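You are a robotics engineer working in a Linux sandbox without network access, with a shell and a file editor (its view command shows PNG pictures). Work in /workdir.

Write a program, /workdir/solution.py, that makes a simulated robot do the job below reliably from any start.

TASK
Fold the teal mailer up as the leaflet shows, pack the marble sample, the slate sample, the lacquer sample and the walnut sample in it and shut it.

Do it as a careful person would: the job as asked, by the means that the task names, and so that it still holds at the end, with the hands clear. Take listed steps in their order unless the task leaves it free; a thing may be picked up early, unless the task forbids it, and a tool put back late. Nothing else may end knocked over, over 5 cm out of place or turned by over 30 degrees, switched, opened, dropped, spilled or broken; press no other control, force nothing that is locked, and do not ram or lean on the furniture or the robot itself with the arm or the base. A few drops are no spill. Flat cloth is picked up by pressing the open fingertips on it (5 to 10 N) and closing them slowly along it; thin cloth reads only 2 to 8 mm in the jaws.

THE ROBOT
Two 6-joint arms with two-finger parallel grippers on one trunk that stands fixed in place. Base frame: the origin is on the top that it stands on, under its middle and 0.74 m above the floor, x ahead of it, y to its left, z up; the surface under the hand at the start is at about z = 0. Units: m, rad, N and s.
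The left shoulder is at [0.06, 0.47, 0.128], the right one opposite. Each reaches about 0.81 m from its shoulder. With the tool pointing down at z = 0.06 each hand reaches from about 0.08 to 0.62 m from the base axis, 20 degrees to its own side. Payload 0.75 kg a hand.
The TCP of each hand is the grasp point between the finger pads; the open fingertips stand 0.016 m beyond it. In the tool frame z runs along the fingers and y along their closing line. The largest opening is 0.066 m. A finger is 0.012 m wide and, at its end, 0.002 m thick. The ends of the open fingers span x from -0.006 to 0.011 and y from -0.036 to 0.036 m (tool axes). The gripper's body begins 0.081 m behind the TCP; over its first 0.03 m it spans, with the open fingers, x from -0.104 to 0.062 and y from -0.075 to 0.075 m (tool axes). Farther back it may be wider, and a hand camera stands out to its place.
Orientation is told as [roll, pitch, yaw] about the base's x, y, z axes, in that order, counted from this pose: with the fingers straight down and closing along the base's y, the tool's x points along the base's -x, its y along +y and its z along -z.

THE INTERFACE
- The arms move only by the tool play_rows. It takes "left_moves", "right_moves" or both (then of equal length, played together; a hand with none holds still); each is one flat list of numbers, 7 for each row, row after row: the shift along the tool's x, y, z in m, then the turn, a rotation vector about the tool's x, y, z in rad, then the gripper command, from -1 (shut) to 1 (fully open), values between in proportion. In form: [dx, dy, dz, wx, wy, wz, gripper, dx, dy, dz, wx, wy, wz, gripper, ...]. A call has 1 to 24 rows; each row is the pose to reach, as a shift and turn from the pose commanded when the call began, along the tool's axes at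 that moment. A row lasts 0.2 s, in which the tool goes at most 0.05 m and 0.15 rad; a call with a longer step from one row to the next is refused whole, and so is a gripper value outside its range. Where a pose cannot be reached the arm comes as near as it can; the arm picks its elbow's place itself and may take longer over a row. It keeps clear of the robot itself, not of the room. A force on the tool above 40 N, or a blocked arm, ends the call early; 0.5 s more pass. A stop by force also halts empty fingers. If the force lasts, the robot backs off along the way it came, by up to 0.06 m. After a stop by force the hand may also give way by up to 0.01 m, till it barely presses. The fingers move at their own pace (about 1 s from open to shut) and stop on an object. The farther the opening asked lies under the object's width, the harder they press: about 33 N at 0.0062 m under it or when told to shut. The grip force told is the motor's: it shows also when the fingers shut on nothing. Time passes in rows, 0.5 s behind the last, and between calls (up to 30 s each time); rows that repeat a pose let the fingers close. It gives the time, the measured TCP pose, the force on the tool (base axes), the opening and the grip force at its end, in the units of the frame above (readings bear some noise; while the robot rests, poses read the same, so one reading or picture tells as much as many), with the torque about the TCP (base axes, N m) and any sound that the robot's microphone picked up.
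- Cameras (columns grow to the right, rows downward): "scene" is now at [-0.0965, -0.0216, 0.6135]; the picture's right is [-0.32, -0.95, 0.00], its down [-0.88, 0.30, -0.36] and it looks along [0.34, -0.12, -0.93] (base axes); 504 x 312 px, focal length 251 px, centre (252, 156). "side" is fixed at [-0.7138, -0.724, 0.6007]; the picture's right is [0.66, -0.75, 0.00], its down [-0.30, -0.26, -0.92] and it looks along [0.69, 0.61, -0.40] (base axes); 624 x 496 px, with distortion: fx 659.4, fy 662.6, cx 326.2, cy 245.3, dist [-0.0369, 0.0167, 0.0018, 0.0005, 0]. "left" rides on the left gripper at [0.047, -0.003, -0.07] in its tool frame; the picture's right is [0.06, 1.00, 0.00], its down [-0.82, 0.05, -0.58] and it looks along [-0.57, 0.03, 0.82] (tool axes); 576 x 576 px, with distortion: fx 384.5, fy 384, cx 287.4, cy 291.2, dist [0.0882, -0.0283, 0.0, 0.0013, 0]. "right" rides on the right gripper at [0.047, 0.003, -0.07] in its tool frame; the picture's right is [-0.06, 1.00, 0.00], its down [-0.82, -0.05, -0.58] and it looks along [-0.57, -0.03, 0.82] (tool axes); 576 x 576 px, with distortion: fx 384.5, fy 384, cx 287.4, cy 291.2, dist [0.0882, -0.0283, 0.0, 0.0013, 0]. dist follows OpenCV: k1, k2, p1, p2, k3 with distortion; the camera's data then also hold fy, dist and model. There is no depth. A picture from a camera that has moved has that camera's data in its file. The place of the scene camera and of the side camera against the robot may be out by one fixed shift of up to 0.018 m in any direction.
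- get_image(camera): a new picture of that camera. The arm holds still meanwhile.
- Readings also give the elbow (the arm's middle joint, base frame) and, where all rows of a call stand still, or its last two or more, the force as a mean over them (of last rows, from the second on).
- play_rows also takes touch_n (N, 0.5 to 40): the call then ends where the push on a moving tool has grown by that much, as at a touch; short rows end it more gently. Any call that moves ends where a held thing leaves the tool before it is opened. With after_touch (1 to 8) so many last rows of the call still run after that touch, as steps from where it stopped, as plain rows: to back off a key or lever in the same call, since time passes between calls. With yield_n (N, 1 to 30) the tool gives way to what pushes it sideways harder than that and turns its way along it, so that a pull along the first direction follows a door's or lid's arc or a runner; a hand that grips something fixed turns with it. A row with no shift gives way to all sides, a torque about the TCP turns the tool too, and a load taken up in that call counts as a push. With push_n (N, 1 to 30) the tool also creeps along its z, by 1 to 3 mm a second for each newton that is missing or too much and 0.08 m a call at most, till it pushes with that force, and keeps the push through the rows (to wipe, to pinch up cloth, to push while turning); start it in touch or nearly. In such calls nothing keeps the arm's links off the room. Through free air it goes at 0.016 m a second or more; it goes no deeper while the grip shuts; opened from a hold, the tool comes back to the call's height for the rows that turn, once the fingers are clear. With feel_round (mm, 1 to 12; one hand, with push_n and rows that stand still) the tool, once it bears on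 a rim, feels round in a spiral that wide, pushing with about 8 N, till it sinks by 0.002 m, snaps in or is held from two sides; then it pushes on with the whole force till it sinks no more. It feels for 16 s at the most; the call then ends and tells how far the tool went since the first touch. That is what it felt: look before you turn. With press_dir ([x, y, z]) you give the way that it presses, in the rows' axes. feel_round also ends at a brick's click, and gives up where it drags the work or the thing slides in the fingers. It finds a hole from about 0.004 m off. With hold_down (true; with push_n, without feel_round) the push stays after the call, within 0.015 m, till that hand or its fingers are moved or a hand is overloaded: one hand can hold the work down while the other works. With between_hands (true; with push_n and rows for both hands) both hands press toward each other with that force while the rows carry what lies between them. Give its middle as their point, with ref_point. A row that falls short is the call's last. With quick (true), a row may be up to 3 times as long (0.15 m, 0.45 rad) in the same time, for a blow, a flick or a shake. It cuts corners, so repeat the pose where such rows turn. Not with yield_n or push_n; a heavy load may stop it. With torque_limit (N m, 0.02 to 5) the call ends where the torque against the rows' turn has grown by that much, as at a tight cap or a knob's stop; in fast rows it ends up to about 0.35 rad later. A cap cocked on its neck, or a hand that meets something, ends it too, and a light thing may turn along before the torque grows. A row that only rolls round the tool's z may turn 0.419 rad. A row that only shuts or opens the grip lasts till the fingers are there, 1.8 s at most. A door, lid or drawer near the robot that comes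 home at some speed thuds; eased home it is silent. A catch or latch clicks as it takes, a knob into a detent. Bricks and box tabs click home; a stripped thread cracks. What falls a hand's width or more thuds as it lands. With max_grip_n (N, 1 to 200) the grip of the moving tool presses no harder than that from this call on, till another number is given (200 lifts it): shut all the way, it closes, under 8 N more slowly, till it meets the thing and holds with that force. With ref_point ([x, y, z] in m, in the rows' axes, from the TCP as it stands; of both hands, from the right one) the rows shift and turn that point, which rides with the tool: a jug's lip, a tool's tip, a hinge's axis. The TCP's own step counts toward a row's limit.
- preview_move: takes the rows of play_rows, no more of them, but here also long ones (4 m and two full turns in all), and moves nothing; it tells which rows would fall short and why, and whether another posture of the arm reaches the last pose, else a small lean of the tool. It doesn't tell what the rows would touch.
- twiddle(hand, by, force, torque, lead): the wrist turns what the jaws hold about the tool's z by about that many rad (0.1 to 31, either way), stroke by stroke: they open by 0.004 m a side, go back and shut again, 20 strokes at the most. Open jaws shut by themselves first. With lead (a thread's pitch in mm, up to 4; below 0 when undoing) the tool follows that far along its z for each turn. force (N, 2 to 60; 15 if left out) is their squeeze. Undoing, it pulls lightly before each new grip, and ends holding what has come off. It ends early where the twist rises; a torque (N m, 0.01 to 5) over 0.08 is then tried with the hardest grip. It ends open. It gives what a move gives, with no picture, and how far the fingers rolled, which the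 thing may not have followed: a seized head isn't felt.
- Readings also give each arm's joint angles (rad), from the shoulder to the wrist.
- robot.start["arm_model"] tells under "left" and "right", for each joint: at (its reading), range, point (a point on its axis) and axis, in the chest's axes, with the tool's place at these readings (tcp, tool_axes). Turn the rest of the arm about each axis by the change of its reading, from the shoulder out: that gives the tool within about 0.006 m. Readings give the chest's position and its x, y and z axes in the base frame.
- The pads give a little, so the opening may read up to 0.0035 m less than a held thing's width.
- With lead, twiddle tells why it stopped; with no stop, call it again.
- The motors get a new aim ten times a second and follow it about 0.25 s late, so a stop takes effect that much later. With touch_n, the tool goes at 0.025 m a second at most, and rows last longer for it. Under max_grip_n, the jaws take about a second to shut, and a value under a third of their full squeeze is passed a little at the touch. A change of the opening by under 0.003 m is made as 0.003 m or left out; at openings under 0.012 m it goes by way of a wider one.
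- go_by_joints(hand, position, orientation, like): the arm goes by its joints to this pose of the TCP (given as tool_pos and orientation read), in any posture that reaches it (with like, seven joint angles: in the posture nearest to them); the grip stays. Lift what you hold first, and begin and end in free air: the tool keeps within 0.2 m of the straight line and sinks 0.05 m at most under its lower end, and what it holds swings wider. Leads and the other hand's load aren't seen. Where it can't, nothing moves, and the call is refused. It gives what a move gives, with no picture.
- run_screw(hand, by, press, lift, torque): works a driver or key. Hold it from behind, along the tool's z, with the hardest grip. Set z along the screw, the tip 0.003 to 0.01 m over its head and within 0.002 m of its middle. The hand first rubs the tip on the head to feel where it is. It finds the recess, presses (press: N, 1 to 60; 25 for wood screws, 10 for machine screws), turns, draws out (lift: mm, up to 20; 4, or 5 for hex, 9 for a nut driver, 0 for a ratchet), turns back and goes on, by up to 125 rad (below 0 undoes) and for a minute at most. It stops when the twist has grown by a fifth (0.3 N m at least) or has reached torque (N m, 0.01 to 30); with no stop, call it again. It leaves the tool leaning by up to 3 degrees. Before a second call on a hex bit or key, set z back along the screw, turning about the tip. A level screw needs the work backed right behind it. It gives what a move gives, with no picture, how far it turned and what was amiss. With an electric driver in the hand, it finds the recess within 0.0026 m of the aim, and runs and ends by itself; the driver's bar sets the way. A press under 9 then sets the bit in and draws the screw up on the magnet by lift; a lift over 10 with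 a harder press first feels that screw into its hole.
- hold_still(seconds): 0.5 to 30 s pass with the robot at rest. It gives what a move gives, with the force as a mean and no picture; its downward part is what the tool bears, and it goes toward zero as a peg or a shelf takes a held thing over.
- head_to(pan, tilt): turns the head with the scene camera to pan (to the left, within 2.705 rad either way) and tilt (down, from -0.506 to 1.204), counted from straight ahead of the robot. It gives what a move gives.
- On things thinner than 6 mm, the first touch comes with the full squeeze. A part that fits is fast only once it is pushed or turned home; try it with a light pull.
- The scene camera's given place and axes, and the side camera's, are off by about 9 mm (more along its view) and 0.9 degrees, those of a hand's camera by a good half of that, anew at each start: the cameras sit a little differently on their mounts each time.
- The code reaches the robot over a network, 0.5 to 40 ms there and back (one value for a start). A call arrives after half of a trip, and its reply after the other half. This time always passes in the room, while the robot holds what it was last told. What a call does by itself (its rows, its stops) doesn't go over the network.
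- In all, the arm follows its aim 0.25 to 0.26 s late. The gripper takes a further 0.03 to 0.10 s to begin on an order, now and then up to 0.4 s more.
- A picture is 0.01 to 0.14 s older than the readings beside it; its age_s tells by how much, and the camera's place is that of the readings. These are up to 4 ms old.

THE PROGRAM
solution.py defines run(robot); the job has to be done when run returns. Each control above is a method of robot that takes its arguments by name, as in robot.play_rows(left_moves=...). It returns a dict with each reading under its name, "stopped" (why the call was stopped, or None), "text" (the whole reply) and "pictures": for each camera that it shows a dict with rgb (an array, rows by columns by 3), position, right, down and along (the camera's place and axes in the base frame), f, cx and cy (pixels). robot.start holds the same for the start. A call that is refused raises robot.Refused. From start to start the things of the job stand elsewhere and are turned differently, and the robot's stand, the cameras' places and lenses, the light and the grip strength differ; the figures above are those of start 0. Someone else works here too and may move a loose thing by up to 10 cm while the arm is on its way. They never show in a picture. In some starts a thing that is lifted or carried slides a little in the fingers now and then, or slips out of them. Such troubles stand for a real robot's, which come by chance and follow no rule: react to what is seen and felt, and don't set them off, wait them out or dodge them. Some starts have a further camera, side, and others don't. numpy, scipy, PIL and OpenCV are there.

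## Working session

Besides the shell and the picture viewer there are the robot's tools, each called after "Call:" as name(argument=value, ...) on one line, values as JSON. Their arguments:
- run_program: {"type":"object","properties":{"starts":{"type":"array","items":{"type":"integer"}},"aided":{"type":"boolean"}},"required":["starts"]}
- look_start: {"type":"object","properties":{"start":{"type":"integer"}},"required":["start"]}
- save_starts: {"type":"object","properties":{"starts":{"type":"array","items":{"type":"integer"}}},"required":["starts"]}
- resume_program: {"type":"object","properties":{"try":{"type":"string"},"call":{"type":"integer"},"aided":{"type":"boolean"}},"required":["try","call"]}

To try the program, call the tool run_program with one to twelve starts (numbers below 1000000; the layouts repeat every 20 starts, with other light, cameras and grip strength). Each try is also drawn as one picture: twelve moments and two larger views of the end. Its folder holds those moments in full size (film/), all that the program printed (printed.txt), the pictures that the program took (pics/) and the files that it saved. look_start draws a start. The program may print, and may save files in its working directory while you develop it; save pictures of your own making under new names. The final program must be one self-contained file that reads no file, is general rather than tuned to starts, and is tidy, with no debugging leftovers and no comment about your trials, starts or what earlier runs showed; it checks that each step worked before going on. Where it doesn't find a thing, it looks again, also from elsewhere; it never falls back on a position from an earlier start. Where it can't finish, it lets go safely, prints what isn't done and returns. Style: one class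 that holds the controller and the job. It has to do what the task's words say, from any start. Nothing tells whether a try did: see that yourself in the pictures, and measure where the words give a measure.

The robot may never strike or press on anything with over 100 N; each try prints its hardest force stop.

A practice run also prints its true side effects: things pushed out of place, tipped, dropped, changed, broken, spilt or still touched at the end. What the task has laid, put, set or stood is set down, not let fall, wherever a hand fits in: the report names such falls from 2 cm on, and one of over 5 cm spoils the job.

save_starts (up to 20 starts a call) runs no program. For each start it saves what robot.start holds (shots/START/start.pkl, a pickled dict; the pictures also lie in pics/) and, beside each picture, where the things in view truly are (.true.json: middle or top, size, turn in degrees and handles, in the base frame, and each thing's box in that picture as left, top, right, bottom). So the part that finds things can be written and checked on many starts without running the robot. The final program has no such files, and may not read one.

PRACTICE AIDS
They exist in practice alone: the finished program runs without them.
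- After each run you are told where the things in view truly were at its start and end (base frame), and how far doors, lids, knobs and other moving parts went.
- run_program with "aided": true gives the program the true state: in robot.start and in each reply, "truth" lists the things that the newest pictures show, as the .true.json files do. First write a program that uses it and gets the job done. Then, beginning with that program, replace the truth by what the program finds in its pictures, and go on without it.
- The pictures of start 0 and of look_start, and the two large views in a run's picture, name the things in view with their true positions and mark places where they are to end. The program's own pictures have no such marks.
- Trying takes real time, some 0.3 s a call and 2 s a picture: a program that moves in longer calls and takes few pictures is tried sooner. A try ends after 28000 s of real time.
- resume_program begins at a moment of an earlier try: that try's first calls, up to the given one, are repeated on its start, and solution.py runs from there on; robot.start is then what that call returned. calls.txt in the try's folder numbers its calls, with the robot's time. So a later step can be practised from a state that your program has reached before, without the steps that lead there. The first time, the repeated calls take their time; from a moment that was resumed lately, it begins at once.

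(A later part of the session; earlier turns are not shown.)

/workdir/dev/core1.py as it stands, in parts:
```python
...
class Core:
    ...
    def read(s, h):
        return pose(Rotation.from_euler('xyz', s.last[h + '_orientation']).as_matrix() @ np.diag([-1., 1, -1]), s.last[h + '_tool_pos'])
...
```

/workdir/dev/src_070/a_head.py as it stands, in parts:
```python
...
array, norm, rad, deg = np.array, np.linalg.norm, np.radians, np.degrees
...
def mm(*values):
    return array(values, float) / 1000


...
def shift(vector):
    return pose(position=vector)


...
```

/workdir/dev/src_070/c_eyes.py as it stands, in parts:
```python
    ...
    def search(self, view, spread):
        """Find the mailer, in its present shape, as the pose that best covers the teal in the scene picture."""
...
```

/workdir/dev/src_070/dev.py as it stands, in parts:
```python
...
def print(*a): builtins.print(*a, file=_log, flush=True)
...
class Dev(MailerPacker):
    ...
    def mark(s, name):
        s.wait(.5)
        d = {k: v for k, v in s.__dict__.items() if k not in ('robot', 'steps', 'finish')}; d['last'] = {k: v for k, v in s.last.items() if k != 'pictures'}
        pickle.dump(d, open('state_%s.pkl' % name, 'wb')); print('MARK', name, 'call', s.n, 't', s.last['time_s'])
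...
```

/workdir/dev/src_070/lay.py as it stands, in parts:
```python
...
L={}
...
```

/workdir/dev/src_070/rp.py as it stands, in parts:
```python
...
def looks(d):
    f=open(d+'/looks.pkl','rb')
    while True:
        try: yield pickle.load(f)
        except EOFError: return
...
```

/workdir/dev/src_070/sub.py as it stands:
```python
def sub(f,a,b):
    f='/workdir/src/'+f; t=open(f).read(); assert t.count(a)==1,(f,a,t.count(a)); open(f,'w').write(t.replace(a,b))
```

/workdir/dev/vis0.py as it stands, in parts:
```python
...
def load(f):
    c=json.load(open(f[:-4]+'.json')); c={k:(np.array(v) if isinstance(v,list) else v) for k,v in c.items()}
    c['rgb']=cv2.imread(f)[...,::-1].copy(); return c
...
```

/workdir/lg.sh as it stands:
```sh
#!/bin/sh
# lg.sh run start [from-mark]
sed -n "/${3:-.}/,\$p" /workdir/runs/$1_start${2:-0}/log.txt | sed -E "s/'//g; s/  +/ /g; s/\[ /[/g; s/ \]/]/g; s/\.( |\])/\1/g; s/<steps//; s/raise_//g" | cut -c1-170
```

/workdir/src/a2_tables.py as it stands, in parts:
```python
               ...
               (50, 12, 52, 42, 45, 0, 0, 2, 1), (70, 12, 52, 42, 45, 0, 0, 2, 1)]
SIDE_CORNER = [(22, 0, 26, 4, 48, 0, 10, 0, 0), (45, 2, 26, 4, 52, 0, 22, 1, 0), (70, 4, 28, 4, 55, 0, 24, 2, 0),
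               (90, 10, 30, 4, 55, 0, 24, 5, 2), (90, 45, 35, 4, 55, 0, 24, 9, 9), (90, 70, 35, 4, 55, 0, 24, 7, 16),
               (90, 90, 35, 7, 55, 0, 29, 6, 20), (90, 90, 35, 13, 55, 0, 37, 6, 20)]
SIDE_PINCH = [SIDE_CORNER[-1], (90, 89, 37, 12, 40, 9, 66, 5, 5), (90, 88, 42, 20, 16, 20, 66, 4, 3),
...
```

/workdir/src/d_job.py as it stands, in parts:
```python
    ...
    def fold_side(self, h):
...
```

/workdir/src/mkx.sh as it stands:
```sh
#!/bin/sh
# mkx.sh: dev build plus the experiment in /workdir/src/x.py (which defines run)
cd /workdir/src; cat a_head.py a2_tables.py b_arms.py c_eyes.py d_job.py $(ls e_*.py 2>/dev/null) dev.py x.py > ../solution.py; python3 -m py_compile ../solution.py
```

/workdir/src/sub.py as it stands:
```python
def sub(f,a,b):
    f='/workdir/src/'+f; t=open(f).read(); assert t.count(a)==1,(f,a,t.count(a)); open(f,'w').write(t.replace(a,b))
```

```bash
cd /workdir; cat > /tmp/corner2.py <<'E'
import pickle,glob,re,sys,numpy as np
R=[]
for d in sorted(glob.glob('runs/067_start*')+glob.glob('runs/070_start*')):
    f=open(d+'/looks.pkl','rb'); log=open(d+'/log.txt').read().split('\n'); done=set()
    while True:
        try: L=pickle.load(f)
        except Exception: break
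        if L['who'].startswith('roll_side'):
            a=L['truth'][0]; n=L['n']
            i=[j for j,l in enumerate(log) if l.startswith('L %d '%n)][0]
            last=lambda k:[l for l in log[:i] if k in l][-1]
            h='right' if ' r tip' in last('(90, 90, 35)') else 'left'
            if h in done: continue
            done.add(h)
            tip=lambda k:[float(x) for x in re.search(r'tip \[(.*?)\]',last(k))[1].split()]
            bz=float(re.search(r' z (\S+)',last('bear<pry'))[1])
            R.append((h[0],d[5:],bz,tip('(90, 10, 30)')[2],abs(tip('(90, 10, 30)')[1]),tip('(90, 45, 35)')[2],a[h+' wall top'],a[h+' inner wall']))
for h in 'lr':
    S=sorted([r for r in R if r[0]==h],key=lambda r:r[-1])
    for r in S: print(*r[:2],'bear %.1f z3 %.1f v3 %.1f z4 %.1f top %.0f in %.0f'%r[2:],' z3-bear %.1f'%(r[3]-r[2]))
    A=np.array([r[2:] for r in S]); print(np.corrcoef(np.c_[A,A[:,1]-A[:,0]].T)[[4,5]].round(2))
E
python3 /tmp/corner2.py
```

```text
l 067_start7 bear -0.6 z3 67.2 v3 99.8 z4 62.6 top 99 in 24  z3-bear 67.8
l 067_start4 bear 0.2 z3 66.5 v3 100.6 z4 62.1 top 98 in 33  z3-bear 66.3
l 067_start1 bear -0.2 z3 65.4 v3 102.7 z4 62.4 top 98 in 35  z3-bear 65.6
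l 067_start6 bear 0.1 z3 66.9 v3 99.9 z4 62.0 top 98 in 36  z3-bear 66.8
l 067_start0 bear 0.3 z3 65.9 v3 101.0 z4 61.8 top 98 in 38  z3-bear 65.6
l 067_start2 bear -0.3 z3 66.2 v3 101.1 z4 61.5 top 95 in 40  z3-bear 66.5
l 070_start0 bear 0.1 z3 67.4 v3 100.6 z4 62.4 top 98 in 40  z3-bear 67.3
l 067_start5 bear 0.3 z3 66.6 v3 100.3 z4 62.8 top 93 in 41  z3-bear 66.3
l 070_start16 bear -0.2 z3 67.3 v3 100.1 z4 63.3 top 92 in 43  z3-bear 67.5
l 070_start15 bear 0.6 z3 67.6 v3 99.3 z4 63.3 top 90 in 44  z3-bear 67.0
l 070_start9 bear 0.0 z3 66.5 v3 100.2 z4 61.4 top 88 in 45  z3-bear 66.5
l 070_start10 bear 0.0 z3 67.7 v3 99.5 z4 63.5 top 88 in 45  z3-bear 67.7
l 070_start19 bear -0.1 z3 67.2 v3 100.7 z4 62.6 top 88 in 45  z3-bear 67.3
l 070_start17 bear -0.2 z3 67.2 v3 100.0 z4 62.0 top 87 in 45  z3-bear 67.4
l 070_start14 bear -0.1 z3 64.5 v3 102.2 z4 60.0 top 98 in 47  z3-bear 64.6
l 067_start3 bear -0.9 z3 66.9 v3 100.0 z4 63.4 top 85 in 47  z3-bear 67.8
l 070_start8 bear -0.3 z3 68.5 v3 99.7 z4 63.2 top 89 in 47  z3-bear 68.8
l 070_start18 bear 0.6 z3 65.8 v3 99.4 z4 62.3 top 83 in 49  z3-bear 65.2
l 070_start11 bear 0.3 z3 66.2 v3 100.8 z4 63.5 top 79 in 53  z3-bear 65.9
[[-0.12 -0.23  0.44 -0.49  1.   -0.81 -0.16]
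 [ 0.2   0.01 -0.15  0.17 -0.81  1.   -0.06]]
r 070_start0 bear 1.2 z3 62.2 v3 104.8 z4 56.0 top 87 in 21  z3-bear 61.0
r 070_start9 bear 1.7 z3 63.6 v3 103.0 z4 58.8 top 90 in 22  z3-bear 61.9
r 070_start18 bear 0.7 z3 62.5 v3 103.5 z4 57.1 top 82 in 24  z3-bear 61.8
r 070_start17 bear 0.5 z3 64.6 v3 102.7 z4 60.9 top 99 in 30  z3-bear 64.1
r 067_start2 bear 0.6 z3 64.5 v3 103.0 z4 60.5 top 99 in 31  z3-bear 63.9
r 067_start1 bear 1.5 z3 66.5 v3 101.2 z4 62.2 top 98 in 31  z3-bear 65.0
r 067_start0 bear 0.9 z3 62.9 v3 103.8 z4 60.0 top 98 in 32  z3-bear 62.0
r 067_start3 bear 0.6 z3 63.6 v3 102.1 z4 59.3 top 96 in 32  z3-bear 63.0
r 067_start5 bear 0.8 z3 61.3 v3 105.0 z4 57.2 top 97 in 34  z3-bear 60.5
r 070_start19 bear 0.4 z3 63.6 v3 102.8 z4 60.2 top 98 in 35  z3-bear 63.2
r 067_start7 bear 0.8 z3 64.9 v3 102.1 z4 61.5 top 93 in 38  z3-bear 64.1
r 070_start10 bear 1.4 z3 64.5 v3 102.8 z4 60.4 top 98 in 39  z3-bear 63.1
r 070_start11 bear 0.3 z3 65.6 v3 102.8 z4 61.0 top 98 in 40  z3-bear 65.3
r 070_start8 bear 1.2 z3 64.6 v3 102.0 z4 60.2 top 98 in 41  z3-bear 63.4
r 067_start6 bear -0.3 z3 65.9 v3 100.9 z4 62.2 top 93 in 42  z3-bear 66.2
r 070_start15 bear 0.2 z3 62.9 v3 103.1 z4 58.2 top 90 in 45  z3-bear 62.7
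r 070_start16 bear 0.2 z3 62.0 v3 103.2 z4 56.9 top 91 in 45  z3-bear 61.8
r 070_start14 bear 1.1 z3 65.2 v3 103.7 z4 60.2 top 99 in 46  z3-bear 64.1
r 067_start4 bear -0.1 z3 63.8 v3 103.1 z4 61.7 top 99 in 47  z3-bear 63.9
r 070_start13 bear -0.2 z3 63.4 v3 102.4 z4 59.4 top 68 in 65  z3-bear 63.6
[[ 0.29  0.35 -0.03  0.43  1.   -0.34  0.21]
 [-0.61  0.12 -0.26  0.24 -0.34  1.    0.35]]
```

```bash
cd /workdir/src; cat > x.py <<'E'
class Xp(Dev):
    VERBOSE = True
    OFF = (0, 0, -3)
    def rolling(s, h, *k):
        g, o, l = Dev.rolling(s, h, *k)
        return shift(s.box[:3, :3] @ mm(*s.OFF)) @ g, o, l
    def hold_for(s, h, t): pass
def run(robot):
    s = Xp(robot, ("071_start13", "corner"))
    try: s.fold_side("right")
    except RuntimeError as e: print(e)
E
./mkx.sh
```

```text
(no output)
```

Call:
resume_program(try="071_start13", call=362, aided=true)

```text
start 13: the program ran to its end; ended at 539 s after 63 calls; force stops 1, the hardest at 40 N; side effects: mailer front is still touched; picture: runs/075_start13/film.png
truly, at the start (base frame, m): teal mailer middle [0.139, 0.148, 0.002], turned -106.0 degrees; marble sample middle [0.068, -0.225, 0.014], turned -120.0 degrees; teal mailer inside top [0.143, 0.147, 0.003], turned -106.0 degrees; slate sample middle [0.105, -0.341, 0.014], turned -120.0 degrees; lacquer sample middle [0.025, -0.29, 0.014], turned -126.0 degrees; walnut sample middle [0.147, -0.276, 0.014], turned -126.0 degrees; teal mailer right lid wing middle [0.288, -0.008, 0.002], turned to 0.0 degrees (shut 90.0, open 0.0); teal mailer right back ear middle [0.195, 0.005, 0.002], turned to 0.0 degrees (shut 90.0, open 0.0); teal mailer lid middle [0.317, 0.098, 0.002], turned to -0.0 degrees (shut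 90.0, open 0.0); teal mailer tuck flap middle [0.401, 0.075, 0.002], turned to -0.0 degrees (shut 90.0, open 0.0); teal mailer back wall middle [0.229, 0.123, 0.002], turned to -0.0 degrees (shut 90.0, open 0.0); teal mailer right outer wall middle [0.104, 0.023, 0.002], turned to 0.0 degrees (shut 90.0, open 0.0); teal mailer right wall top middle [0.095, -0.011, 0.002], turned to 0.0 degrees (shut 90.0, open 0.0); mailer leaflet middle [0.558, 0.026, 0.133], turned -86.0 degrees; teal mailer right inner wall middle [0.086, -0.044, 0.002], turned to 0.0 degrees (shut 90.0, open 0.0); teal mailer left lid wing middle [0.348, 0.204, 0.002], turned to 0.0 degrees (shut 90.0, open 0.0)
truly, at the end (base frame, m): teal mailer middle [0.277, 0.195, 0.002], turned -90.0 degrees; marble sample middle [0.068, -0.225, 0.014], turned -120.0 degrees; teal mailer inside top [0.281, 0.195, 0.003], turned -90.0 degrees; slate sample middle [0.105, -0.341, 0.014], turned -120.0 degrees; lacquer sample middle [0.025, -0.29, 0.014], turned -126.0 degrees; walnut sample middle [0.147, -0.276, 0.014], turned -126.0 degrees; teal mailer right wall top middle [0.276, 0.099, 0.065], turned to 79.3 degrees (shut 90.0, open 0.0); teal mailer front wall middle [0.214, 0.195, 0.033], turned to 88.4 degrees (shut 90.0, open 0.0); teal mailer left front ear middle [0.209, 0.317, 0.032], turned to -12.6 degrees (shut 90.0, open 0.0); teal mailer right front ear middle [0.242, 0.1, 0.032], turned to 89.5 degrees (shut 90.0, open 0.0); teal mailer right inner wall middle [0.276, 0.103, 0.035], turned to 99.9 degrees (shut 90.0, open 0.0); teal mailer right outer wall middle [0.276, 0.096, 0.033], turned to 89.6 degrees (shut 90.0, open 0.0); teal mailer right back ear middle [0.312, 0.099, 0.033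], turned to 89.5 degrees (shut 90.0, open 0.0); teal mailer left outer wall middle [0.277, 0.325, 0.002], turned to 0.5 degrees (shut 90.0, open 0.0); teal mailer right lid wing middle [0.341, 0.084, 0.125], turned to 1.4 degrees (shut 90.0, open 0.0); teal mailer left wall top middle [0.277, 0.359, 0.002], turned to -0.0 degrees (shut 90.0, open 0.0)
truly, parts that move: teal mailer right lid wing turns from 90 (shut) to 0 (open) degrees: 0 at the start, 0 to 1.4 on the way, 1.4 at the end; teal mailer right back ear turns from 90 (shut) to 0 (open) degrees: 0 at the start, 0 to 107.6 on the way, 89.5 at the end; teal mailer lid turns from 90 (shut) to 0 (open) degrees: -0 at the start, -0 to -0 on the way, -0 at the end; teal mailer tuck flap turns from 90 (shut) to 0 (open) degrees: -0 at the start, -0 to -0 on the way, -0 at the end; teal mailer back wall turns from 90 (shut) to 0 (open) degrees: -0 at the start, -0 to 89.4 on the way, 87.7 at the end; teal mailer right outer wall turns from 90 (shut) to 0 (open) degrees: 0 at the start, 0 to 91 on the way, 89.6 at the end; teal mailer right wall top turns from 90 (shut) to 0 (open) degrees: 0 at the start, 0 to 92.2 on the way, 79.3 at the end; teal mailer right inner wall turns from 90 (shut) to 0 (open) degrees: 0 at the start, 0 to 123.6 on the way, 99.9 at the end
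```

```bash
cd /workdir; ./lg.sh 075 13 | sed 's/ box .*//' | tail -32
```

```text
 at 370 (45, 2, 26) r tip [-18.6 -156.7 40.3] err [0.9 0.1 -2.4] F 2 w 21.9 {rowa: 44.8}
 at 373 (70, 4, 28) r tip [-18.5 -130.5 57.7] err [1.5 -1.2 -0.9] F 7 w 24.8 {rowa: 70.7}
 at 376 (90, 10, 30) r tip [-18.6 -104.3 61.1] err [1.3 -1.7 -1.3] F 17 w 24.6 {rwat: 10.7, rowa: 90.5, rbe: 92.5}
 at 379 (90, 45, 35) r tip [-18.4 -97 55.9] err [1.7 -0.2 -2.7] F 17 w 25.4 {rwat: 73.9, rfe: 106.6, riwa: 40.3, rbe: 106.6}
 at 382 (90, 70, 35) r tip [-17.8 -96.4 54.4] err [2.2 -1.8 0] F 27 w 26.2 {rwat: 82.2, rfe: 108.7, riwa: 25.4}
 !! 383 roll<roll_side stopped in row 6 (right hand): the force on the tool passed its limit at 40 N (the readings are from after the stop)
 at 386 (90, 90, 35) r tip [-16.4 -95.2 53.3] err [3.4 -1.9 6.5] F 27 w 29.6 {rfe: 106.3, riwa: 30.7, rbe: 105.1}
 at 389 (90, 90, 35) r tip [-13.7 -94.3 50.3] err [6.1 -3.7 10.3] F 37 w 36.3 {rwat: 85.1, riwa: 24.9}
L 391 roll_side<fold_side [274 198 1] e [-2 0.7 0.5] s77 rowa 91(-8) rfe 107(-25) riwa 25(+11) rbe 105(-20) 
 !! 392 roll<fold_side stopped in row 6 (right hand): the held thing left the tool
 at 395 (90, 89, 37) r tip [-19.9 -90 46.8] err [-2.7 0.7 -0.8] F 2 w 24.6 {rfe: 89.6, riwa: 56.3, rbe: 89.6}
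 at 398 (90, 88, 42) r tip [-17.2 -86.6 46.2] err [-4.4 1 -0.2] F 16 w 24.6 {}
 at 401 (90, 88, 50) r tip [-11.7 -80 36.8] err [-1.2 1.1 6.6] F 22 w 36.5 {rwat: 80.6}
 !! 402 roll<fold_side stopped in row 3 (right hand): the held thing left the tool
 !! 403 roll<fold_side stopped in row 4 (right hand): the held thing left the tool
 at 406 (90, 90, 68) r tip [-9.5 -87.1 31.6] err [0.2 1.4 2] F 16 w 23.0 {riwa: 67.7, rwat: 90.8}
 at 412 trimmed r tip [-9.8 -88.5 31.4] err [-0.2 0.1 1.8] F 15 w 22.7 {}
 at 415 pinched r tip [-10.7 -92.8 36.9] err [-1.2 2.3 4.1] F 15 w 13.4 {rwat: 48.3, riwa: 123.6}
 at 418 level r tip [-10.3 -96 35] err [-0.6 -0.8 5.5] F 19 w 8.3 {rwat: 69.3, riwa: 110.8}
 !! 419 pinch_side<fold_side heard: click, click
 at 421 dragged r tip [-9.9 -95.8 33.6] err [-0.2 -0.8 14.1] F 23 w 8.6 {rwat: 79.8, riwa: 100.5}
L 425 fold_side [276 197 0] e [-0.7 1.9 0.7] s78 r91 
```

```bash
cd /workdir/src; sed -i 's/OFF = (0, 0, -3)/OFF = (0, 0, -6)/' x.py; ./mkx.sh
```

```text
(no output)
```

Call:
resume_program(try="071_start13", call=362, aided=true)

```text
start 13: the program ran to its end; ended at 539 s after 61 calls; force stops 1, the hardest at 42 N; side effects: mailer front is still touched; picture: runs/076_start13/film.png
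truly, at the start (base frame, m): teal mailer middle [0.139, 0.148, 0.002], turned -106.0 degrees; marble sample middle [0.068, -0.225, 0.014], turned -120.0 degrees; teal mailer inside top [0.143, 0.147, 0.003], turned -106.0 degrees; slate sample middle [0.105, -0.341, 0.014], turned -120.0 degrees; lacquer sample middle [0.025, -0.29, 0.014], turned -126.0 degrees; walnut sample middle [0.147, -0.276, 0.014], turned -126.0 degrees; teal mailer right lid wing middle [0.288, -0.008, 0.002], turned to 0.0 degrees (shut 90.0, open 0.0); teal mailer right back ear middle [0.195, 0.005, 0.002], turned to 0.0 degrees (shut 90.0, open 0.0); teal mailer lid middle [0.317, 0.098, 0.002], turned to -0.0 degrees (shut 90.0, open 0.0); teal mailer tuck flap middle [0.401, 0.075, 0.002], turned to -0.0 degrees (shut 90.0, open 0.0); teal mailer back wall middle [0.229, 0.123, 0.002], turned to -0.0 degrees (shut 90.0, open 0.0); teal mailer right outer wall middle [0.104, 0.023, 0.002], turned to 0.0 degrees (shut 90.0, open 0.0); teal mailer right wall top middle [0.095, -0.011, 0.002], turned to 0.0 degrees (shut 90.0, open 0.0); mailer leaflet middle [0.558, 0.026, 0.133], turned -86.0 degrees; teal mailer right inner wall middle [0.086, -0.044, 0.002], turned to 0.0 degrees (shut 90.0, open 0.0); teal mailer left lid wing middle [0.348, 0.204, 0.002], turned to 0.0 degrees (shut 90.0, open 0.0)
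truly, at the end (base frame, m): teal mailer middle [0.277, 0.194, 0.002], turned -90.0 degrees; marble sample middle [0.068, -0.225, 0.014], turned -120.0 degrees; teal mailer inside top [0.281, 0.194, 0.003], turned -90.0 degrees; slate sample middle [0.105, -0.341, 0.014], turned -120.0 degrees; lacquer sample middle [0.025, -0.29, 0.014], turned -126.0 degrees; walnut sample middle [0.147, -0.276, 0.014], turned -126.0 degrees; teal mailer right wall top middle [0.276, 0.099, 0.065], turned to 79.0 degrees (shut 90.0, open 0.0); teal mailer front wall middle [0.214, 0.194, 0.033], turned to 88.6 degrees (shut 90.0, open 0.0); teal mailer left front ear middle [0.209, 0.316, 0.032], turned to -12.6 degrees (shut 90.0, open 0.0); teal mailer right front ear middle [0.241, 0.099, 0.032], turned to 89.5 degrees (shut 90.0, open 0.0); teal mailer right inner wall middle [0.276, 0.102, 0.035], turned to 100.3 degrees (shut 90.0, open 0.0); teal mailer right outer wall middle [0.276, 0.095, 0.033], turned to 89.6 degrees (shut 90.0, open 0.0); teal mailer right back ear middle [0.311, 0.099, 0.033], turned to 89.5 degrees (shut 90.0, open 0.0); teal mailer left outer wall middle [0.277, 0.324, 0.002], turned to 0.6 degrees (shut 90.0, open 0.0); teal mailer right lid wing middle [0.342, 0.083, 0.125], turned to 1.4 degrees (shut 90.0, open 0.0); teal mailer left wall top middle [0.277, 0.359, 0.002], turned to -0.0 degrees (shut 90.0, open 0.0)
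truly, parts that move: teal mailer right lid wing turns from 90 (shut) to 0 (open) degrees: 0 at the start, 0 to 1.4 on the way, 1.4 at the end; teal mailer right back ear turns from 90 (shut) to 0 (open) degrees: 0 at the start, 0 to 108.6 on the way, 89.5 at the end; teal mailer lid turns from 90 (shut) to 0 (open) degrees: -0 at the start, -0 to -0 on the way, -0 at the end; teal mailer tuck flap turns from 90 (shut) to 0 (open) degrees: -0 at the start, -0 to -0 on the way, -0 at the end; teal mailer back wall turns from 90 (shut) to 0 (open) degrees: -0 at the start, -0 to 88.1 on the way, 87.6 at the end; teal mailer right outer wall turns from 90 (shut) to 0 (open) degrees: 0 at the start, 0 to 91 on the way, 89.6 at the end; teal mailer right wall top turns from 90 (shut) to 0 (open) degrees: 0 at the start, 0 to 92.6 on the way, 79 at the end; teal mailer right inner wall turns from 90 (shut) to 0 (open) degrees: 0 at the start, 0 to 122.4 on the way, 100.3 at the end
```

```bash
cd /workdir; ./lg.sh 076 13 | sed 's/ box .*//' | tail -32
```

```text
 at 369 (45, 2, 26) r tip [-19.2 -156.4 39.4] err [0.2 0.5 -0.3] F 2 w 21.8 {rowa: 44.8}
 at 372 (70, 4, 28) r tip [-19.8 -129.5 55.9] err [0.2 -0.2 0.3] F 7 w 25.0 {rowa: 71.5}
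 at 375 (90, 10, 30) r tip [-19.4 -104.3 60] err [0.7 -1.8 0.5] F 21 w 24.6 {rwat: 12.5, rowa: 90.9, rfe: 105.5, rbe: 105.7}
 at 378 (90, 45, 35) r tip [-19.3 -96.1 55.8] err [0.7 0.6 0.1] F 20 w 25.4 {rwat: 77.2, rfe: 108.2, riwa: 33.0, rbe: 107.8}
 at 381 (90, 70, 35) r tip [-18.6 -95.6 54.5] err [1.3 -1.1 3.2] F 34 w 25.8 {rwat: 83.2, riwa: 22.6}
 !! 382 roll<roll_side stopped in row 6 (right hand): the force on the tool passed its limit at 42 N (the readings are from after the stop)
 at 385 (90, 90, 35) r tip [-16.9 -94.7 53] err [3 -1.5 9.1] F 28 w 30.1 {riwa: 25.2}
 at 388 (90, 90, 35) r tip [-14.2 -94 49.6] err [5.6 -3.4 12.5] F 38 w 37.0 {rwat: 85.6, riwa: 20.5}
L 390 roll_side<fold_side [274 198 1] e [-2 0.7 0.4] s75 rowa 91(-9) rfe 110(-27) riwa 20(+16) rbe 108(-22) 
 !! 391 roll<fold_side stopped in row 5 (right hand): the held thing left the tool
 at 394 (90, 89, 37) r tip [-18.4 -89.2 48.1] err [-1.2 1.3 3.4] F 8 w 25.4 {rwat: 81.1, rfe: 90.6, riwa: 54.5, rbe: 89.5}
 at 397 (90, 88, 42) r tip [-18.8 -85.2 45.3] err [-5.9 2.3 1.8] F 14 w 25.9 {riwa: 56.7}
 at 400 (90, 88, 50) r tip [-12.2 -79.3 32] err [-1.7 1.9 4.8] F 20 w 37.1 {riwa: 59.7}
 !! 401 roll<fold_side stopped in row 6 (right hand): the held thing left the tool
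 at 404 (90, 90, 68) r tip [-10.6 -87 27.2] err [-1 1.5 0.6] F 8 w 22.6 {riwa: 70.1, rwat: 91.5}
 at 410 trimmed r tip [-11.4 -88.8 26.3] err [-1.7 -0.1 -0.3] F 4 w 22.2 {}
 at 413 pinched r tip [-12.1 -93.6 31.1] err [-2.6 1.6 1.4] F 16 w 14.2 {riwa: 122.4, rwat: 49.4}
 at 416 level r tip [-10.7 -97 29.2] err [-1 -1.9 2.7] F 19 w 8.3 {riwa: 109.9, rwat: 70.2}
 !! 417 pinch_side<fold_side heard: click, click
 at 419 dragged r tip [-10.4 -96.6 25.6] err [-0.7 -1.5 9.1] F 21 w 8.8 {riwa: 100.8, rwat: 79.5}
L 423 fold_side [275 196 0] e [-1.4 2.1 0.6] s77 r89 
```

```bash
cd /workdir/src; cat > /tmp/ed.py <<'E'
from sub import sub
sub('a2_tables.py', """SIDE_CORNER = [(22, 0, 26, 4, 48, 0, 10, 0, 0), (45, 2, 26, 4, 52, 0, 22, 1, 0), (70, 4, 28, 4, 55, 0, 24, 2, 0),
               (90, 10, 30, 4, 55, 0, 24, 5, 2), (90, 45, 35, 4, 55, 0, 24, 9, 9), (90, 70, 35, 4, 55, 0, 24, 7, 16),
""", """SIDE_CORNER = [(22, 0, 26, 2, 48, 0, 10, 0, 0), (45, 2, 26, 2, 52, 0, 22, 1, 0), (70, 4, 28, 1.5, 55, 0, 24, 2, 0),
               (90, 10, 30, 1, 55, 0, 24, 4, 2), (90, 45, 35, 2, 55, 0, 24, 8, 9), (90, 70, 35, 4, 55, 0, 24, 6, 16),
""")
E
PYTHONPATH=. python3 /tmp/ed.py
cat > x.py <<'E'
class Xp(Dev):
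    OFF = (0, 0, 6)
    def rolling(s, h, *k):
        g, o, l = Dev.rolling(s, h, *k)
        return shift(s.box[:3, :3] @ mm(*s.OFF)) @ g, o, l
    def hold_for(s, h, t): pass
def run(robot):
    s = Xp(robot, ("071_start13", "corner")); h = 'right'
    try: s.fold_side(h)
    except RuntimeError as e:
        print(e); s.mark('open'); s.OFF = (0, 0, 0); s.VERBOSE = True
        try: s.fold_side(h)
        except RuntimeError as e: print(e)
E
./mkx.sh
```

```text
(no output)
```

Call:
resume_program(try="071_start13", call=362, aided=true)

```text
start 13: the program ran to its end; ended at 666 s after 167 calls; force stops 0; side effects: mailer front is still touched; picture: runs/077_start13/film.png
truly, at the start (base frame, m): teal mailer middle [0.139, 0.148, 0.002], turned -106.0 degrees; marble sample middle [0.068, -0.225, 0.014], turned -120.0 degrees; teal mailer inside top [0.143, 0.147, 0.003], turned -106.0 degrees; slate sample middle [0.105, -0.341, 0.014], turned -120.0 degrees; lacquer sample middle [0.025, -0.29, 0.014], turned -126.0 degrees; walnut sample middle [0.147, -0.276, 0.014], turned -126.0 degrees; teal mailer right lid wing middle [0.288, -0.008, 0.002], turned to 0.0 degrees (shut 90.0, open 0.0); teal mailer right back ear middle [0.195, 0.005, 0.002], turned to 0.0 degrees (shut 90.0, open 0.0); teal mailer lid middle [0.317, 0.098, 0.002], turned to -0.0 degrees (shut 90.0, open 0.0); teal mailer tuck flap middle [0.401, 0.075, 0.002], turned to -0.0 degrees (shut 90.0, open 0.0); teal mailer back wall middle [0.229, 0.123, 0.002], turned to -0.0 degrees (shut 90.0, open 0.0); teal mailer right outer wall middle [0.104, 0.023, 0.002], turned to 0.0 degrees (shut 90.0, open 0.0); teal mailer right wall top middle [0.095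, -0.011, 0.002], turned to 0.0 degrees (shut 90.0, open 0.0); mailer leaflet middle [0.558, 0.026, 0.133], turned -86.0 degrees; teal mailer right inner wall middle [0.086, -0.044, 0.002], turned to 0.0 degrees (shut 90.0, open 0.0); teal mailer left lid wing middle [0.348, 0.204, 0.002], turned to 0.0 degrees (shut 90.0, open 0.0)
truly, at the end (base frame, m): teal mailer middle [0.273, 0.19, 0.002], turned -92.0 degrees; marble sample middle [0.068, -0.225, 0.014], turned -120.0 degrees; teal mailer inside top [0.277, 0.19, 0.003], turned -92.0 degrees; slate sample middle [0.105, -0.341, 0.014], turned -120.0 degrees; lacquer sample middle [0.025, -0.29, 0.014], turned -126.0 degrees; walnut sample middle [0.147, -0.276, 0.014], turned -126.0 degrees; teal mailer right inner wall middle [0.269, 0.082, 0.068], turned to 76.3 degrees (shut 90.0, open 0.0); teal mailer front wall middle [0.211, 0.193, 0.033], turned to 88.8 degrees (shut 90.0, open 0.0); teal mailer left front ear middle [0.21, 0.315, 0.032], turned to -12.5 degrees (shut 90.0, open 0.0); teal mailer right front ear middle [0.234, 0.097, 0.032], turned to 89.2 degrees (shut 90.0, open 0.0); teal mailer right wall top middle [0.267, 0.053, 0.055], turned to 33.6 degrees (shut 90.0, open 0.0); teal mailer right outer wall middle [0.268, 0.073, 0.027], turned to 51.9 degrees (shut 90.0, open 0.0); teal mailer right back ear middle [0.306, 0.093, 0.034], turned to 87.1 degrees (shut 90.0, open 0.0); teal mailer left outer wall middle [0.278, 0.32, 0.002], turned to 0.6 degrees (shut 90.0, open 0.0); teal mailer right lid wing middle [0.34, 0.077, 0.125], turned to 1.2 degrees (shut 90.0, open 0.0); teal mailer left wall top middle [0.279, 0.355, 0.002], turned to -0.0 degrees (shut 90.0, open 0.0)
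truly, parts that move: teal mailer right lid wing turns from 90 (shut) to 0 (open) degrees: 0 at the start, 0 to 1.4 on the way, 1.2 at the end; teal mailer right back ear turns from 90 (shut) to 0 (open) degrees: 0 at the start, 0 to 90.3 on the way, 87.1 at the end; teal mailer lid turns from 90 (shut) to 0 (open) degrees: -0 at the start, -0 to -0 on the way, -0 at the end; teal mailer tuck flap turns from 90 (shut) to 0 (open) degrees: -0 at the start, -0 to -0 on the way, -0 at the end; teal mailer back wall turns from 90 (shut) to 0 (open) degrees: -0 at the start, -0 to 87.9 on the way, 84.6 at the end; teal mailer right outer wall turns from 90 (shut) to 0 (open) degrees: 0 at the start, 0 to 90.5 on the way, 51.9 at the end; teal mailer right wall top turns from 90 (shut) to 0 (open) degrees: 0 at the start, 0 to 62 on the way, 33.6 at the end; teal mailer right inner wall turns from 90 (shut) to 0 (open) degrees: 0 at the start, 0 to 127.7 on the way, 76.3 at the end
```

```bash
cd /workdir; ./lg.sh 077 13 | sed 's/ box .*//' | grep -v -E 'trimmed|pinched' | tail -42
```

```text
 at 373 (90, 90, 35) r tip [-23.1 -92.2 44] err [-3 1.3 -11.5] F 17 w 31.8
 at 374 (90, 90, 35) r tip [-24.1 -90.7 38.5] err [-4.1 0.2 -10.2] F 16 w 37.8
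L 376 roll_side<fold_side [271 193 0] e [-0.8 2.7 0.6] s85 rfe 89(-5) rowa 86(-3) rwat 55(+35) riwa 85(-49) 
 !! 377 roll<fold_side stopped in row 6 (right hand): the held thing left the tool
 at 378 (90, 89, 37) r tip [-25.7 -92.1 42.6] err [-8.2 -1.1 -13.8] F 10 w 24.0
 at 379 (90, 88, 42) r tip [-17.9 -86.5 52.1] err [-5 1.2 -3.3] F 16 w 25.0
 at 380 (90, 88, 50) r tip [-10.3 -77 41] err [0.1 4.1 1.8] F 8 w 37.0
 !! 381 roll<fold_side stopped in row 6 (right hand): the held thing left the tool
 at 382 (90, 90, 68) r tip [-11.2 -85 38.3] err [-1.5 3.4 -0.3] F 13 w 22.4
 at 388 level r tip [-15.4 -92.7 43.1] err [-5.6 2.2 4.6] F 18 w 8.0
 at 389 dragged r tip [-14.9 -92.9 34.5] err [-5.1 2.1 6] F 18 w 8.3
 at 397 level r tip [-13.4 -93.5 40.2] err [-3.7 1.4 1.7] F 15 w 8.0
 at 398 dragged r tip [-12.9 -93.3 36.4] err [-3.1 1.6 8] F 18 w 8.6
 at 406 level r tip [-12.1 -94 42.4] err [-2.4 1.1 3.9] F 18 w 8.0
 at 407 dragged r tip [-11.7 -93.6 39] err [-2 1.2 10.5] F 20 w 8.5
 at 415 level r tip [-11.5 -94 41.7] err [-1.8 1.1 3.2] F 19 w 8.0
 at 416 dragged r tip [-11.2 -93.9 36.8] err [-1.4 1 8.4] F 19 w 8.3
L 422 fold_side [272 193 -1] e [-2 2 0.6] s88 r81 riwa 75(-5) rwat 33(+6) rowa 52(-1) 
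the right wall springs open again
MARK open call 423 t 577.6
 route approach<roll_side right cost 0.0 ends 16 37
L 427 approach<roll_side [273 193 -1] e [-1.6 2.2 0.7] s88 r71 riwa 75(-6) 
 at 435 (90, 70, 35) r tip [-20.6 -94.4 53.5] err [-0.6 0.2 -3.8] F 15 w 25.0 {rwat: 40.9, rowa: 86.7, riwa: 90.4}
 at 438 (90, 90, 35) r tip [-22.1 -91.8 44] err [-2.1 1.5 -5.6] F 16 w 32.0 {rwat: 23.6, riwa: 113.6}
 at 441 (90, 90, 35) r tip [-23.1 -89.2 36.7] err [-3.1 1.6 -6.2] F 15 w 39.4 {rwat: 36.4, riwa: 102.0}
L 443 roll_side<fold_side [273 194 -1] e [-1.2 2.2 0.7] s83 rwat 36(+54) riwa 102(-66) 
 !! 444 roll<fold_side stopped in row 6 (right hand): the held thing left the tool
 at 447 (90, 89, 37) r tip [-25.7 -91.2 42.3] err [-8.3 -0.4 -8.2] F 4 w 24.3 {rwat: 22.9, rowa: 89.1, riwa: 127.7}
 at 450 (90, 88, 42) r tip [-17 -86.4 45.6] err [-4.1 1.3 -3.9] F 16 w 24.3 {rwat: 41.9, riwa: 102.8}
 at 453 (90, 88, 50) r tip [-10.8 -77.1 36.4] err [-0.3 3.9 3.2] F 14 w 38.6 {riwa: 97.8}
 !! 454 roll<fold_side stopped in row 6 (right hand): the held thing left the tool
 at 457 (90, 90, 68) r tip [-11.3 -84.4 33.9] err [-1.6 3.9 1.3] F 7 w 22.6 {riwa: 113.3, rwat: 45.3}
 at 469 level r tip [-13.4 -94.2 34.4] err [-3.7 0.8 1.9] F 18 w 8.2 {riwa: 120.6, rwat: 58.9}
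 at 472 dragged r tip [-12.7 -94.3 30.4] err [-2.9 0.7 7.9] F 19 w 8.6 {}
 at 486 level r tip [-11 -95 36.2] err [-1.3 0.1 3.7] F 18 w 8.2 {rwat: 59.0, riwa: 120.5}
 at 489 dragged r tip [-10.3 -94.9 29.2] err [-0.6 0.1 6.7] F 19 w 8.6 {}
 at 503 level r tip [-9.8 -95 38.1] err [-0.2 -0 5.6] F 19 w 8.2 {rwat: 58.9, riwa: 120.6}
 at 506 dragged r tip [-9.7 -95.2 30.6] err [0 -0.3 8.1] F 21 w 8.3 {}
 at 520 level r tip [-10 -95.7 33.9] err [-0.3 -0.6 1.5] F 17 w 8.2 {riwa: 120.4, rwat: 59.2}
 at 523 dragged r tip [-9.1 -95.7 30.8] err [0.6 -0.7 8.3] F 18 w 8.6 {}
L 529 fold_side [271 193 -2] e [-1.4 2.2 0.6] s86 r75 riwa 76(-4) rwat 34(+4) rowa 52(-1) 
the right wall springs open again
```

```bash
cd /workdir; ./lg.sh 070 11 'MARK pack_the_slate' | cut -c1-250 | head -50; grep RAW runs/070_start11/log.txt | cut -c1-500; grep -h -E ' took ' runs/070_start*/log.txt | awk '{print $4,$5}' | sort | uniq -c
```

```text
MARK pack_the_slate_sample call 596 t 851.6
B 597 scene l90 (4 -4 y0) w89 (3 1 y-0) ?56 ?49 ?48
B 601 right l90 (2 -2 y1)
B 606 right l97 (3 -2 y2)
 RAW out of reach, approached as far as the arm can: row 3 (row 3: the arm would meet the robots body; short by 0.008 m and 0.0 rad) / right joints allow a turn about the
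 !! 608 pick<pack right hand short: row 3 (row 3: the arm would meet the robots body; short by 0.008 m and 0.0 rad)
Trying to pack the lacquer sample: it found no way there; nothing moved.
CRASH Traceback (most recent call last):
 File "solution.py", line 1603, in attempt
 step(*arguments)
 ~~~~^^^^^^^^^^^^
 File "solution.py", line 1448, in pack
 tilt = self.pick(lying.pop(name), lying.values())
 File "solution.py", line 1394, in pick
 self.go(right, grasp(), step=.008, learn=False)
 ~~~~~~~^^^^^^^^^^^^^^^^^^^^^^^^^^^^^^^^^^^^^^^^^^
 File "solution.py", line 506, in go
 self.play(**{h: [(blend(arm.goal, goal, share), opening, load) for share in shares]})
 ~~~~~~~~~^^^^^^^^^^^^^^^^^^^^^^^^^^^^^^^^^^^^^^^^^^^^^^^^^^^^^^^^^^^^^^^^^^^^^^^^^^^^
 File "solution.py", line 436, in play
 done = self.send(batch)
 File "solution.py", line 460, in send
 self.by_joints(h, self.motors(h) + self.offset(h))
 ~~~~~~~~~~~~~~^^^^^^^^^^^^^^^^^^^^^^^^^^^^^^^^^^^^
 File "solution.py", line 470, in by_joints
 self.note(self.robot.go_by_joints(hand=h, position=aim[:3, 3].tolist(), orientation=orientation.tolist(),
 ~~~~~~~~~~~~~~~~~~~~~~~^^^^^^^^^^^^^^^^^^^^^^^^^^^^^^^^^^^^^^^^^^^^^^^^^^^^^^^^^^^^^^^^^^^^^^^^
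 like=np.insert(arm.q + arm.lead, 2, 0).tolist()), {h: aim})
 ^^^^^^^^^^^^^^^^^^^^^^^^^^^^^^^^^^^^^^^^^^^^^^^^
 return self._answer()
 ~~~~~~~~~~~~^^
Refused: it found no way there; nothing moved

L 614 regroup [239 68 0] e [1.6 2 0.5] s78 l50 r50 
L 617 regroup [239 68 0] e [1.7 1.8 0.5] s79 
L 619 contents<arrived [239 68 0] e [1.7 1.8 0.4] s80 
 filled 2.66 m[35 34 11] t0 s[38 -37 11] t0
B 620 scene l90 (4 -4 y-1) w89 (2 1 y0) ?54 ?49 ?49
B 626 right l95 (5 -2 y2)
B 630 right l96 (3 -2 y0)
 RAW out of reach, approached as far as the arm can: row 4 (row 4: the arm would meet the robots body; short by 0.005 m and 0.0 rad) / right joints allow a turn about the
 !! 634 pick<pack right hand short: row 4 (row 4: the arm would meet the robots body; short by 0.005 m and 0.0 rad)
Trying to pack the lacquer sample: it found no way there; nothing moved.
CRASH Traceback (most recent call last):
 File "solution.py", line 1603, in attempt
 step(*arguments)
 ~~~~^^^^^^^^^^^^
  RAW out of reach, approached as far as the arm can: row 3 (row 3: the arm would meet the robot's body; short by 0.008 m and 0.0 rad) / right joints allow a turn about the tool's z of: [0.349, 0.0] / chest position: [-0.0001, 0.0001, 0.1279] / chest axes: [[1.0, 0.0, 0.0], [0.0, 1.0, 0.0], [0.0, 0.0, 1.0]] / head pan, tilt: [0.099, 1.201]
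  RAW out of reach, approached as far as the arm can: row 4 (row 4: the arm would meet the robot's body; short by 0.005 m and 0.0 rad) / right joints allow a turn about the tool's z of: [0.349, 0.0] / chest position: [-0.0001, 0.0001, 0.1279] / chest axes: [[1.0, 0.0, 0.0], [0.0, 1.0, 0.0], [0.0, 0.0, 1.0]] / head pan, tilt: [0.099, 1.201]
     17 q0 t0
      1 q0 t12
      1 q0 t22
     14 q2 t0
      4 q2 t12
      2 q2 t22
      1 q3 t12
      2 q3 t22
```

```bash
cd /workdir; cat src/lay.py; cat src/fake.py; ls shots | tr '\n' ' '
```

```text
import json,glob,numpy as np
L={}
for n in range(20):
    T={}
    for f in glob.glob('/workdir/shots/%d/pics/*.true.json'%n):
        t=json.load(open(f)); T.update({x['name']:x for x in (t if isinstance(t,list) else t['things'])})
    L[n]=T
if __name__=='__main__':
  print([ {k:v for k,v in t.items() if k!='box'} for n,t in L[0].items() if 'mailer' not in n and 'sample' not in n[-7:] and 'towel' not in n and 'pyj' not in n])
  for n,T in L.items():
    m=T['teal mailer']; o=[(k[:9],t.get('centre',t.get('top'))[:2],t.get('yaw'),t.get('size') if n<2 else '') for k,t in T.items() if 'leaf' in k or 'board' in k]
    print(n,m['centre'][:2],m['yaw']+90,o)
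"""dry run: ideal arm, looks believe the expectations. usage: fake.py layout"""
import pickle,numpy as np,sys,os,json,glob
sys.path[:0]=['/workdir/src','/workdir/dev']
from scipy.spatial.transform import Rotation
import plan
from lay import L
n=int(sys.argv[1]) if len(sys.argv)>1 else 0
os.makedirs('/tmp/fk%d'%n,exist_ok=True); src=open('/workdir/solution.py').read(); os.chdir('/tmp/fk%d'%n)
M={}; exec(compile(src,'solution.py','exec'),M); D=M['Dev']; HANDS=M['HANDS']
real_absorb=M['MailerPacker'].absorb; count=[0]
def absorb(s,views,drift):
    count[0]+=1
    if count[0]<4 and not RES: st=s.state.copy(),s.doubt.copy(); real_absorb(s,views,drift); s.state,s.doubt=st
    if count[0]==1 and not RES: m=L[n]['teal mailer']; s.expect_box(M['place'](*m['centre'][:2],m['yaw']+90),.001)
    s.box,s.angle=s.shape(s.state); s.agreement={v.camera:1 for v in views}
    for h in HANDS: s.arm[h].goal=s.forward(h,s.arm[h].q+s.offset(h))
D.absorb=absorb; D.dwelt=lambda *a:0; D.bear=M['MailerPacker'].bear
snap=D.snap
D.snap=lambda s,c: snap(s,c) if count[0]<4 else M['SimpleNamespace'](camera=c)
RES=[]
def blocks(s,camera,middle,reach,least=0):
    out=[M['SimpleNamespace'](middle=np.r_[L[n][k+' sample']['centre'][:2],0],yaw=L[n][k+' sample']['yaw'],score=.9,tone=np.array(M['SAMPLES'][k])) for k in M['SAMPLES'] if k not in s.packed]
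    return [b for b in out if abs(b.middle[:2]-middle[:2]).max()<reach]
def contents(s):
    s.park('right'); f=np.zeros(len(M['FLOOR_SPOTS']),bool); k=len(s.packed)+(s.fetching is not None and s.fetching not in s.packed)
    for u,v in [(33,35),(33,-35),(-20,35),(-20,-35)][:k]: f|=(abs(M['FLOOR_SPOTS']-M['mm'](u,v,19))<.022).all(1)
    return f
D.blocks=blocks; D.contents=contents; D.counted=lambda *a:0
class Fake:
    class Refused(Exception): pass
    def __init__(s):
        s.start=pickle.load(open('/workdir/shots/%d/start.pkl'%n,'rb')); s.st=dict(s.start); s.st['text']=''; s.st['stopped']=None; s.j=None
    def bind(s,j):
        s.j=j; s.T={h:j.arm[h].aim for h in HANDS}; s.q={h:j.arm[h].q for h in HANDS}; s.w={h:j.arm[h].opening for h in HANDS}; s.st.update(j.last); s.st['text']=''; s.st['stopped']=None
    def head_to(s,**k): return dict(s.st)
    def get_image(s,camera): return {'pictures':s.start['pictures']}
    def hold_still(s,seconds): assert .5<=seconds<=30; s.st['time_s']+=seconds; return dict(s.st)
    def go_by_joints(s,hand,position,orientation,like):
        j=s.j; h=hand; s.q[h]=np.delete(like,2); s.T[h]=M['pose'](Rotation.from_euler('xyz',orientation).as_matrix()@np.diag([-1.,1,-1]),position); assert abs(M['gap'](s.T[h],j.forward(h,s.q[h]))).max()<1e-6
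        M['print']('JOINTS',j.who(),np.round(s.q[h],2)); return s.play_rows(**{h+'_moves':[0]*6+[s.w[h]/.033-1]})
    def play_rows(s,**k):
        j=s.j; T0=dict(s.T); R={h:np.reshape(k[h+'_moves'],(-1,7)) for h in s.T if h+'_moves' in k}; worst={}; who=j.who()
        for i in range(len(next(iter(R.values())))):
            for h in R:
                r=R[h][i]; T=T0[h]@M['pose'](M['spin'](r[3:6]),r[:3]); d=M['gap'](s.T[h],T); assert np.linalg.norm(d[:3])<.05 and np.linalg.norm(d[3:])<.15
                s.T[h]=T; s.q[h],e=j.solve(h,T,s.q[h]); s.w[h]=(r[6]+1)*.033
                if e>.003: worst[h[0]+':fakeik']=-e*1000
            if i%2==0 and os.environ.get('CLEAR'):
                H={h:(j.forward(h,s.q[h]+j.offset(h)-j.arm[h].lead),s.w[h]) for h in s.T}
                for d,w in plan.check(j.box,j.angle,H,seeds=s.q)[0]:
                    if (w[0] in ''.join(h[0] for h in R) or 'hand' in w) and not(w[2:4] in('f+','f-') and d>-5): worst[w]=min(worst.get(w,99),d)
        bad=sorted((d,w) for w,d in worst.items() if d<2)
        if bad: M['print']('CLEAR',who,plan.fmt(bad,3))
        for h in R:
            q=s.q[h]-j.arm[h].lead*(1 if j.arm[h].load.any() else .9); T=j.forward(h,q)
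            s.st[h+'_tool_pos']=list(T[:3,3]); s.st[h+'_orientation']=Rotation.from_matrix(T[:3,:3]@np.diag([-1.,1,-1])).as_euler('xyz')
            s.st[h+'_joint angles']=np.insert(q,2,0); s.st[h+"_wrist_force"]=[0,0,0]; s.st[h+"_grip_width"]=max(s.w[h],.049 if j.carrying or 'pick' in who else .0018)
        s.st['time_s']+=.5+.2*len(R[h]); j.clicks+=2*('pinch_side' in who)
        return dict(s.st)
F=Fake(); init=D.__init__
def init2(s,robot,resume=None):
    init(s,robot,resume); F.bind(s)
    if resume: RES.append(1)
D.__init__=init2
M['run'](F); last=None
for l in open('log.txt'):
    if l!=last and not l.startswith('MARK'): print(l.rstrip()[:170])
    last=l
print('time %.0f'%F.st['time_s'])
0 1 10 11 12 13 14 15 16 17 18 19 2 3 4 5 6 7 8 9 
```

```bash
cd /workdir/src; python3 - <<'E'
from lay import L
import numpy as np
for n,T in L.items():
    S=[t for k,t in T.items() if k.endswith('sample')]
    print(n,' '.join('(%.0f,%.0f y%.0f d%.0f)'%(t['centre'][0]*1e3,t['centre'][1]*1e3,t['yaw'],1e3*np.hypot(t['centre'][0]-.06,t['centre'][1]+.47)) for t in S))
print([ (k,t.get('centre',t.get('top')),t.get('size')) for k,t in L[11].items() if 'mailer' not in k and not k.endswith('sample')])
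E
cd ..; ./lg.sh 070 11 'MARK pack_the_slate' | grep -v -E '^ +(File|~|\^|self|step|tilt|like|return|raise|done)' | sed -n '14,50p' | cut -c1-150
```

```text
0 (141,-230 y179 d253) (56,-318 y179 d152) (63,-225 y173 d245) (134,-324 y173 d164)
1 (39,-116 y-92 d355) (126,-202 y-92 d276) (33,-194 y-98 d277) (133,-124 y-98 d354)
2 (260,-118 y-173 d405) (189,-216 y-173 d285) (182,-123 y-179 d368) (266,-211 y-179 d331)
3 (151,-228 y0 d259) (233,-138 y0 d374) (229,-232 y-6 d292) (155,-135 y-6 d348)
4 (229,-119 y174 d390) (137,-200 y174 d281) (151,-108 y168 d373) (214,-212 y168 d300)
5 (161,-223 y9 d267) (229,-121 y9 d388) (239,-215 y3 d312) (151,-129 y3 d353)
6 (74,-129 y-96 d341) (154,-221 y-96 d266) (62,-206 y-102 d264) (167,-144 y-102 d343)
7 (42,-130 y-79 d340) (146,-195 y-79 d288) (53,-208 y-85 d262) (135,-118 y-85 d360)
8 (123,-212 y163 d266) (17,-272 y163 d203) (50,-184 y157 d286) (90,-300 y157 d173)
9 (89,-131 y-77 d340) (195,-192 y-77 d309) (102,-208 y-83 d265) (182,-116 y-83 d374)
10 (125,-174 y-155 d303) (88,-290 y-155 d182) (53,-203 y-161 d267) (160,-261 y-161 d232)
11 (65,-290 y-20 d180) (174,-235 y-20 d261) (137,-321 y-26 d168) (102,-204 y-26 d269)
12 (35,-335 y21 d137) (80,-222 y21 d249) (109,-311 y15 d166) (6,-246 y15 d230)
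13 (68,-225 y-120 d245) (105,-341 y-120 d137) (25,-290 y-126 d183) (147,-276 y-126 d213)
14 (121,-168 y-151 d308) (93,-287 y-151 d186) (51,-202 y-157 d268) (163,-252 y-157 d241)
15 (1,-223 y-75 d254) (109,-279 y-75 d197) (17,-299 y-81 d176) (93,-203 y-81 d269)
16 (28,-331 y-3 d143) (115,-245 y-3 d232) (106,-339 y-9 d139) (38,-237 y-9 d234)
17 (126,-253 y129 d227) (5,-246 y129 d231) (81,-190 y123 d281) (50,-309 y123 d161)
18 (263,-210 y105 d330) (155,-153 y105 d331) (247,-134 y99 d385) (171,-229 y99 d265)
19 (158,-219 y145 d269) (38,-245 y145 d226) (97,-171 y139 d301) (100,-293 y139 d181)
[('blue pyjama top', [0.324, -0.4, 0.029], None), ('fingertip towel', [0.28, 0.71, 0.023], None), ('sample board', [0.119, -0.262, 0.005], [0.17, 0.2, 0.009])]
 filled 2.66 m[35 34 11] t0 s[38 -37 11] t0
B 620 scene l90 (4 -4 y-1) w89 (2 1 y0) ?54 ?49 ?49
B 626 right l95 (5 -2 y2)
B 630 right l96 (3 -2 y0)
 RAW out of reach, approached as far as the arm can: row 4 (row 4: the arm would meet the robots body; short by 0.005 m and 0.0 rad) / right joints al
 !! 634 pick<pack right hand short: row 4 (row 4: the arm would meet the robots body; short by 0.005 m and 0.0 rad)
Trying to pack the lacquer sample: it found no way there; nothing moved.
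CRASH Traceback (most recent call last):
Refused: it found no way there; nothing moved

L 640 regroup [239 68 0] e [1.8 1.9 0.5] s80 l50 r50 
L 643 regroup [239 68 0] e [1.8 1.8 0.5] s80 
L 645 contents<arrived [239 68 0] e [1.9 1.9 0.4] s80 
 filled 2.70 m[34 34 11] t0 s[38 -37 11] t0
B 646 scene l91 (4 -4 y-1) w89 (3 1 y-0) ?53 ?48 ?47
B 651 right l91 (3 -2 y5)
B 655 right l93 (4 -2 y1)
Trying to pack the lacquer sample: the fingers have come down on something.
L 666 regroup [239 68 0] e [1.9 2.1 0.4] s81 l50 r50 
L 669 regroup [239 68 0] e [1.9 1.8 0.5] s81 
L 671 contents<arrived [239 68 0] e [2 1.9 0.4] s81 
 filled 2.70 m[34 34 11] t0 s[38 -38 11] t0
B 672 scene l90 (4 -4 y-0) w89 (2 1 y-1) ?53 ?49 ?47
B 678 right l88 (1 -2 y1)
B 682 right l97 (4 -3 y1)
Trying to pack the lacquer sample: the fingers have come down on something.
MARK pack_the_lacquer_sample call 688 t 920.9
MARK take_the_hands_away call 694 t 927.8
Not done: pack the lacquer sample; pack the walnut sample; fold in the left lid wing; fold in the right lid wing; crease the tuck flap; shut the lid.
```

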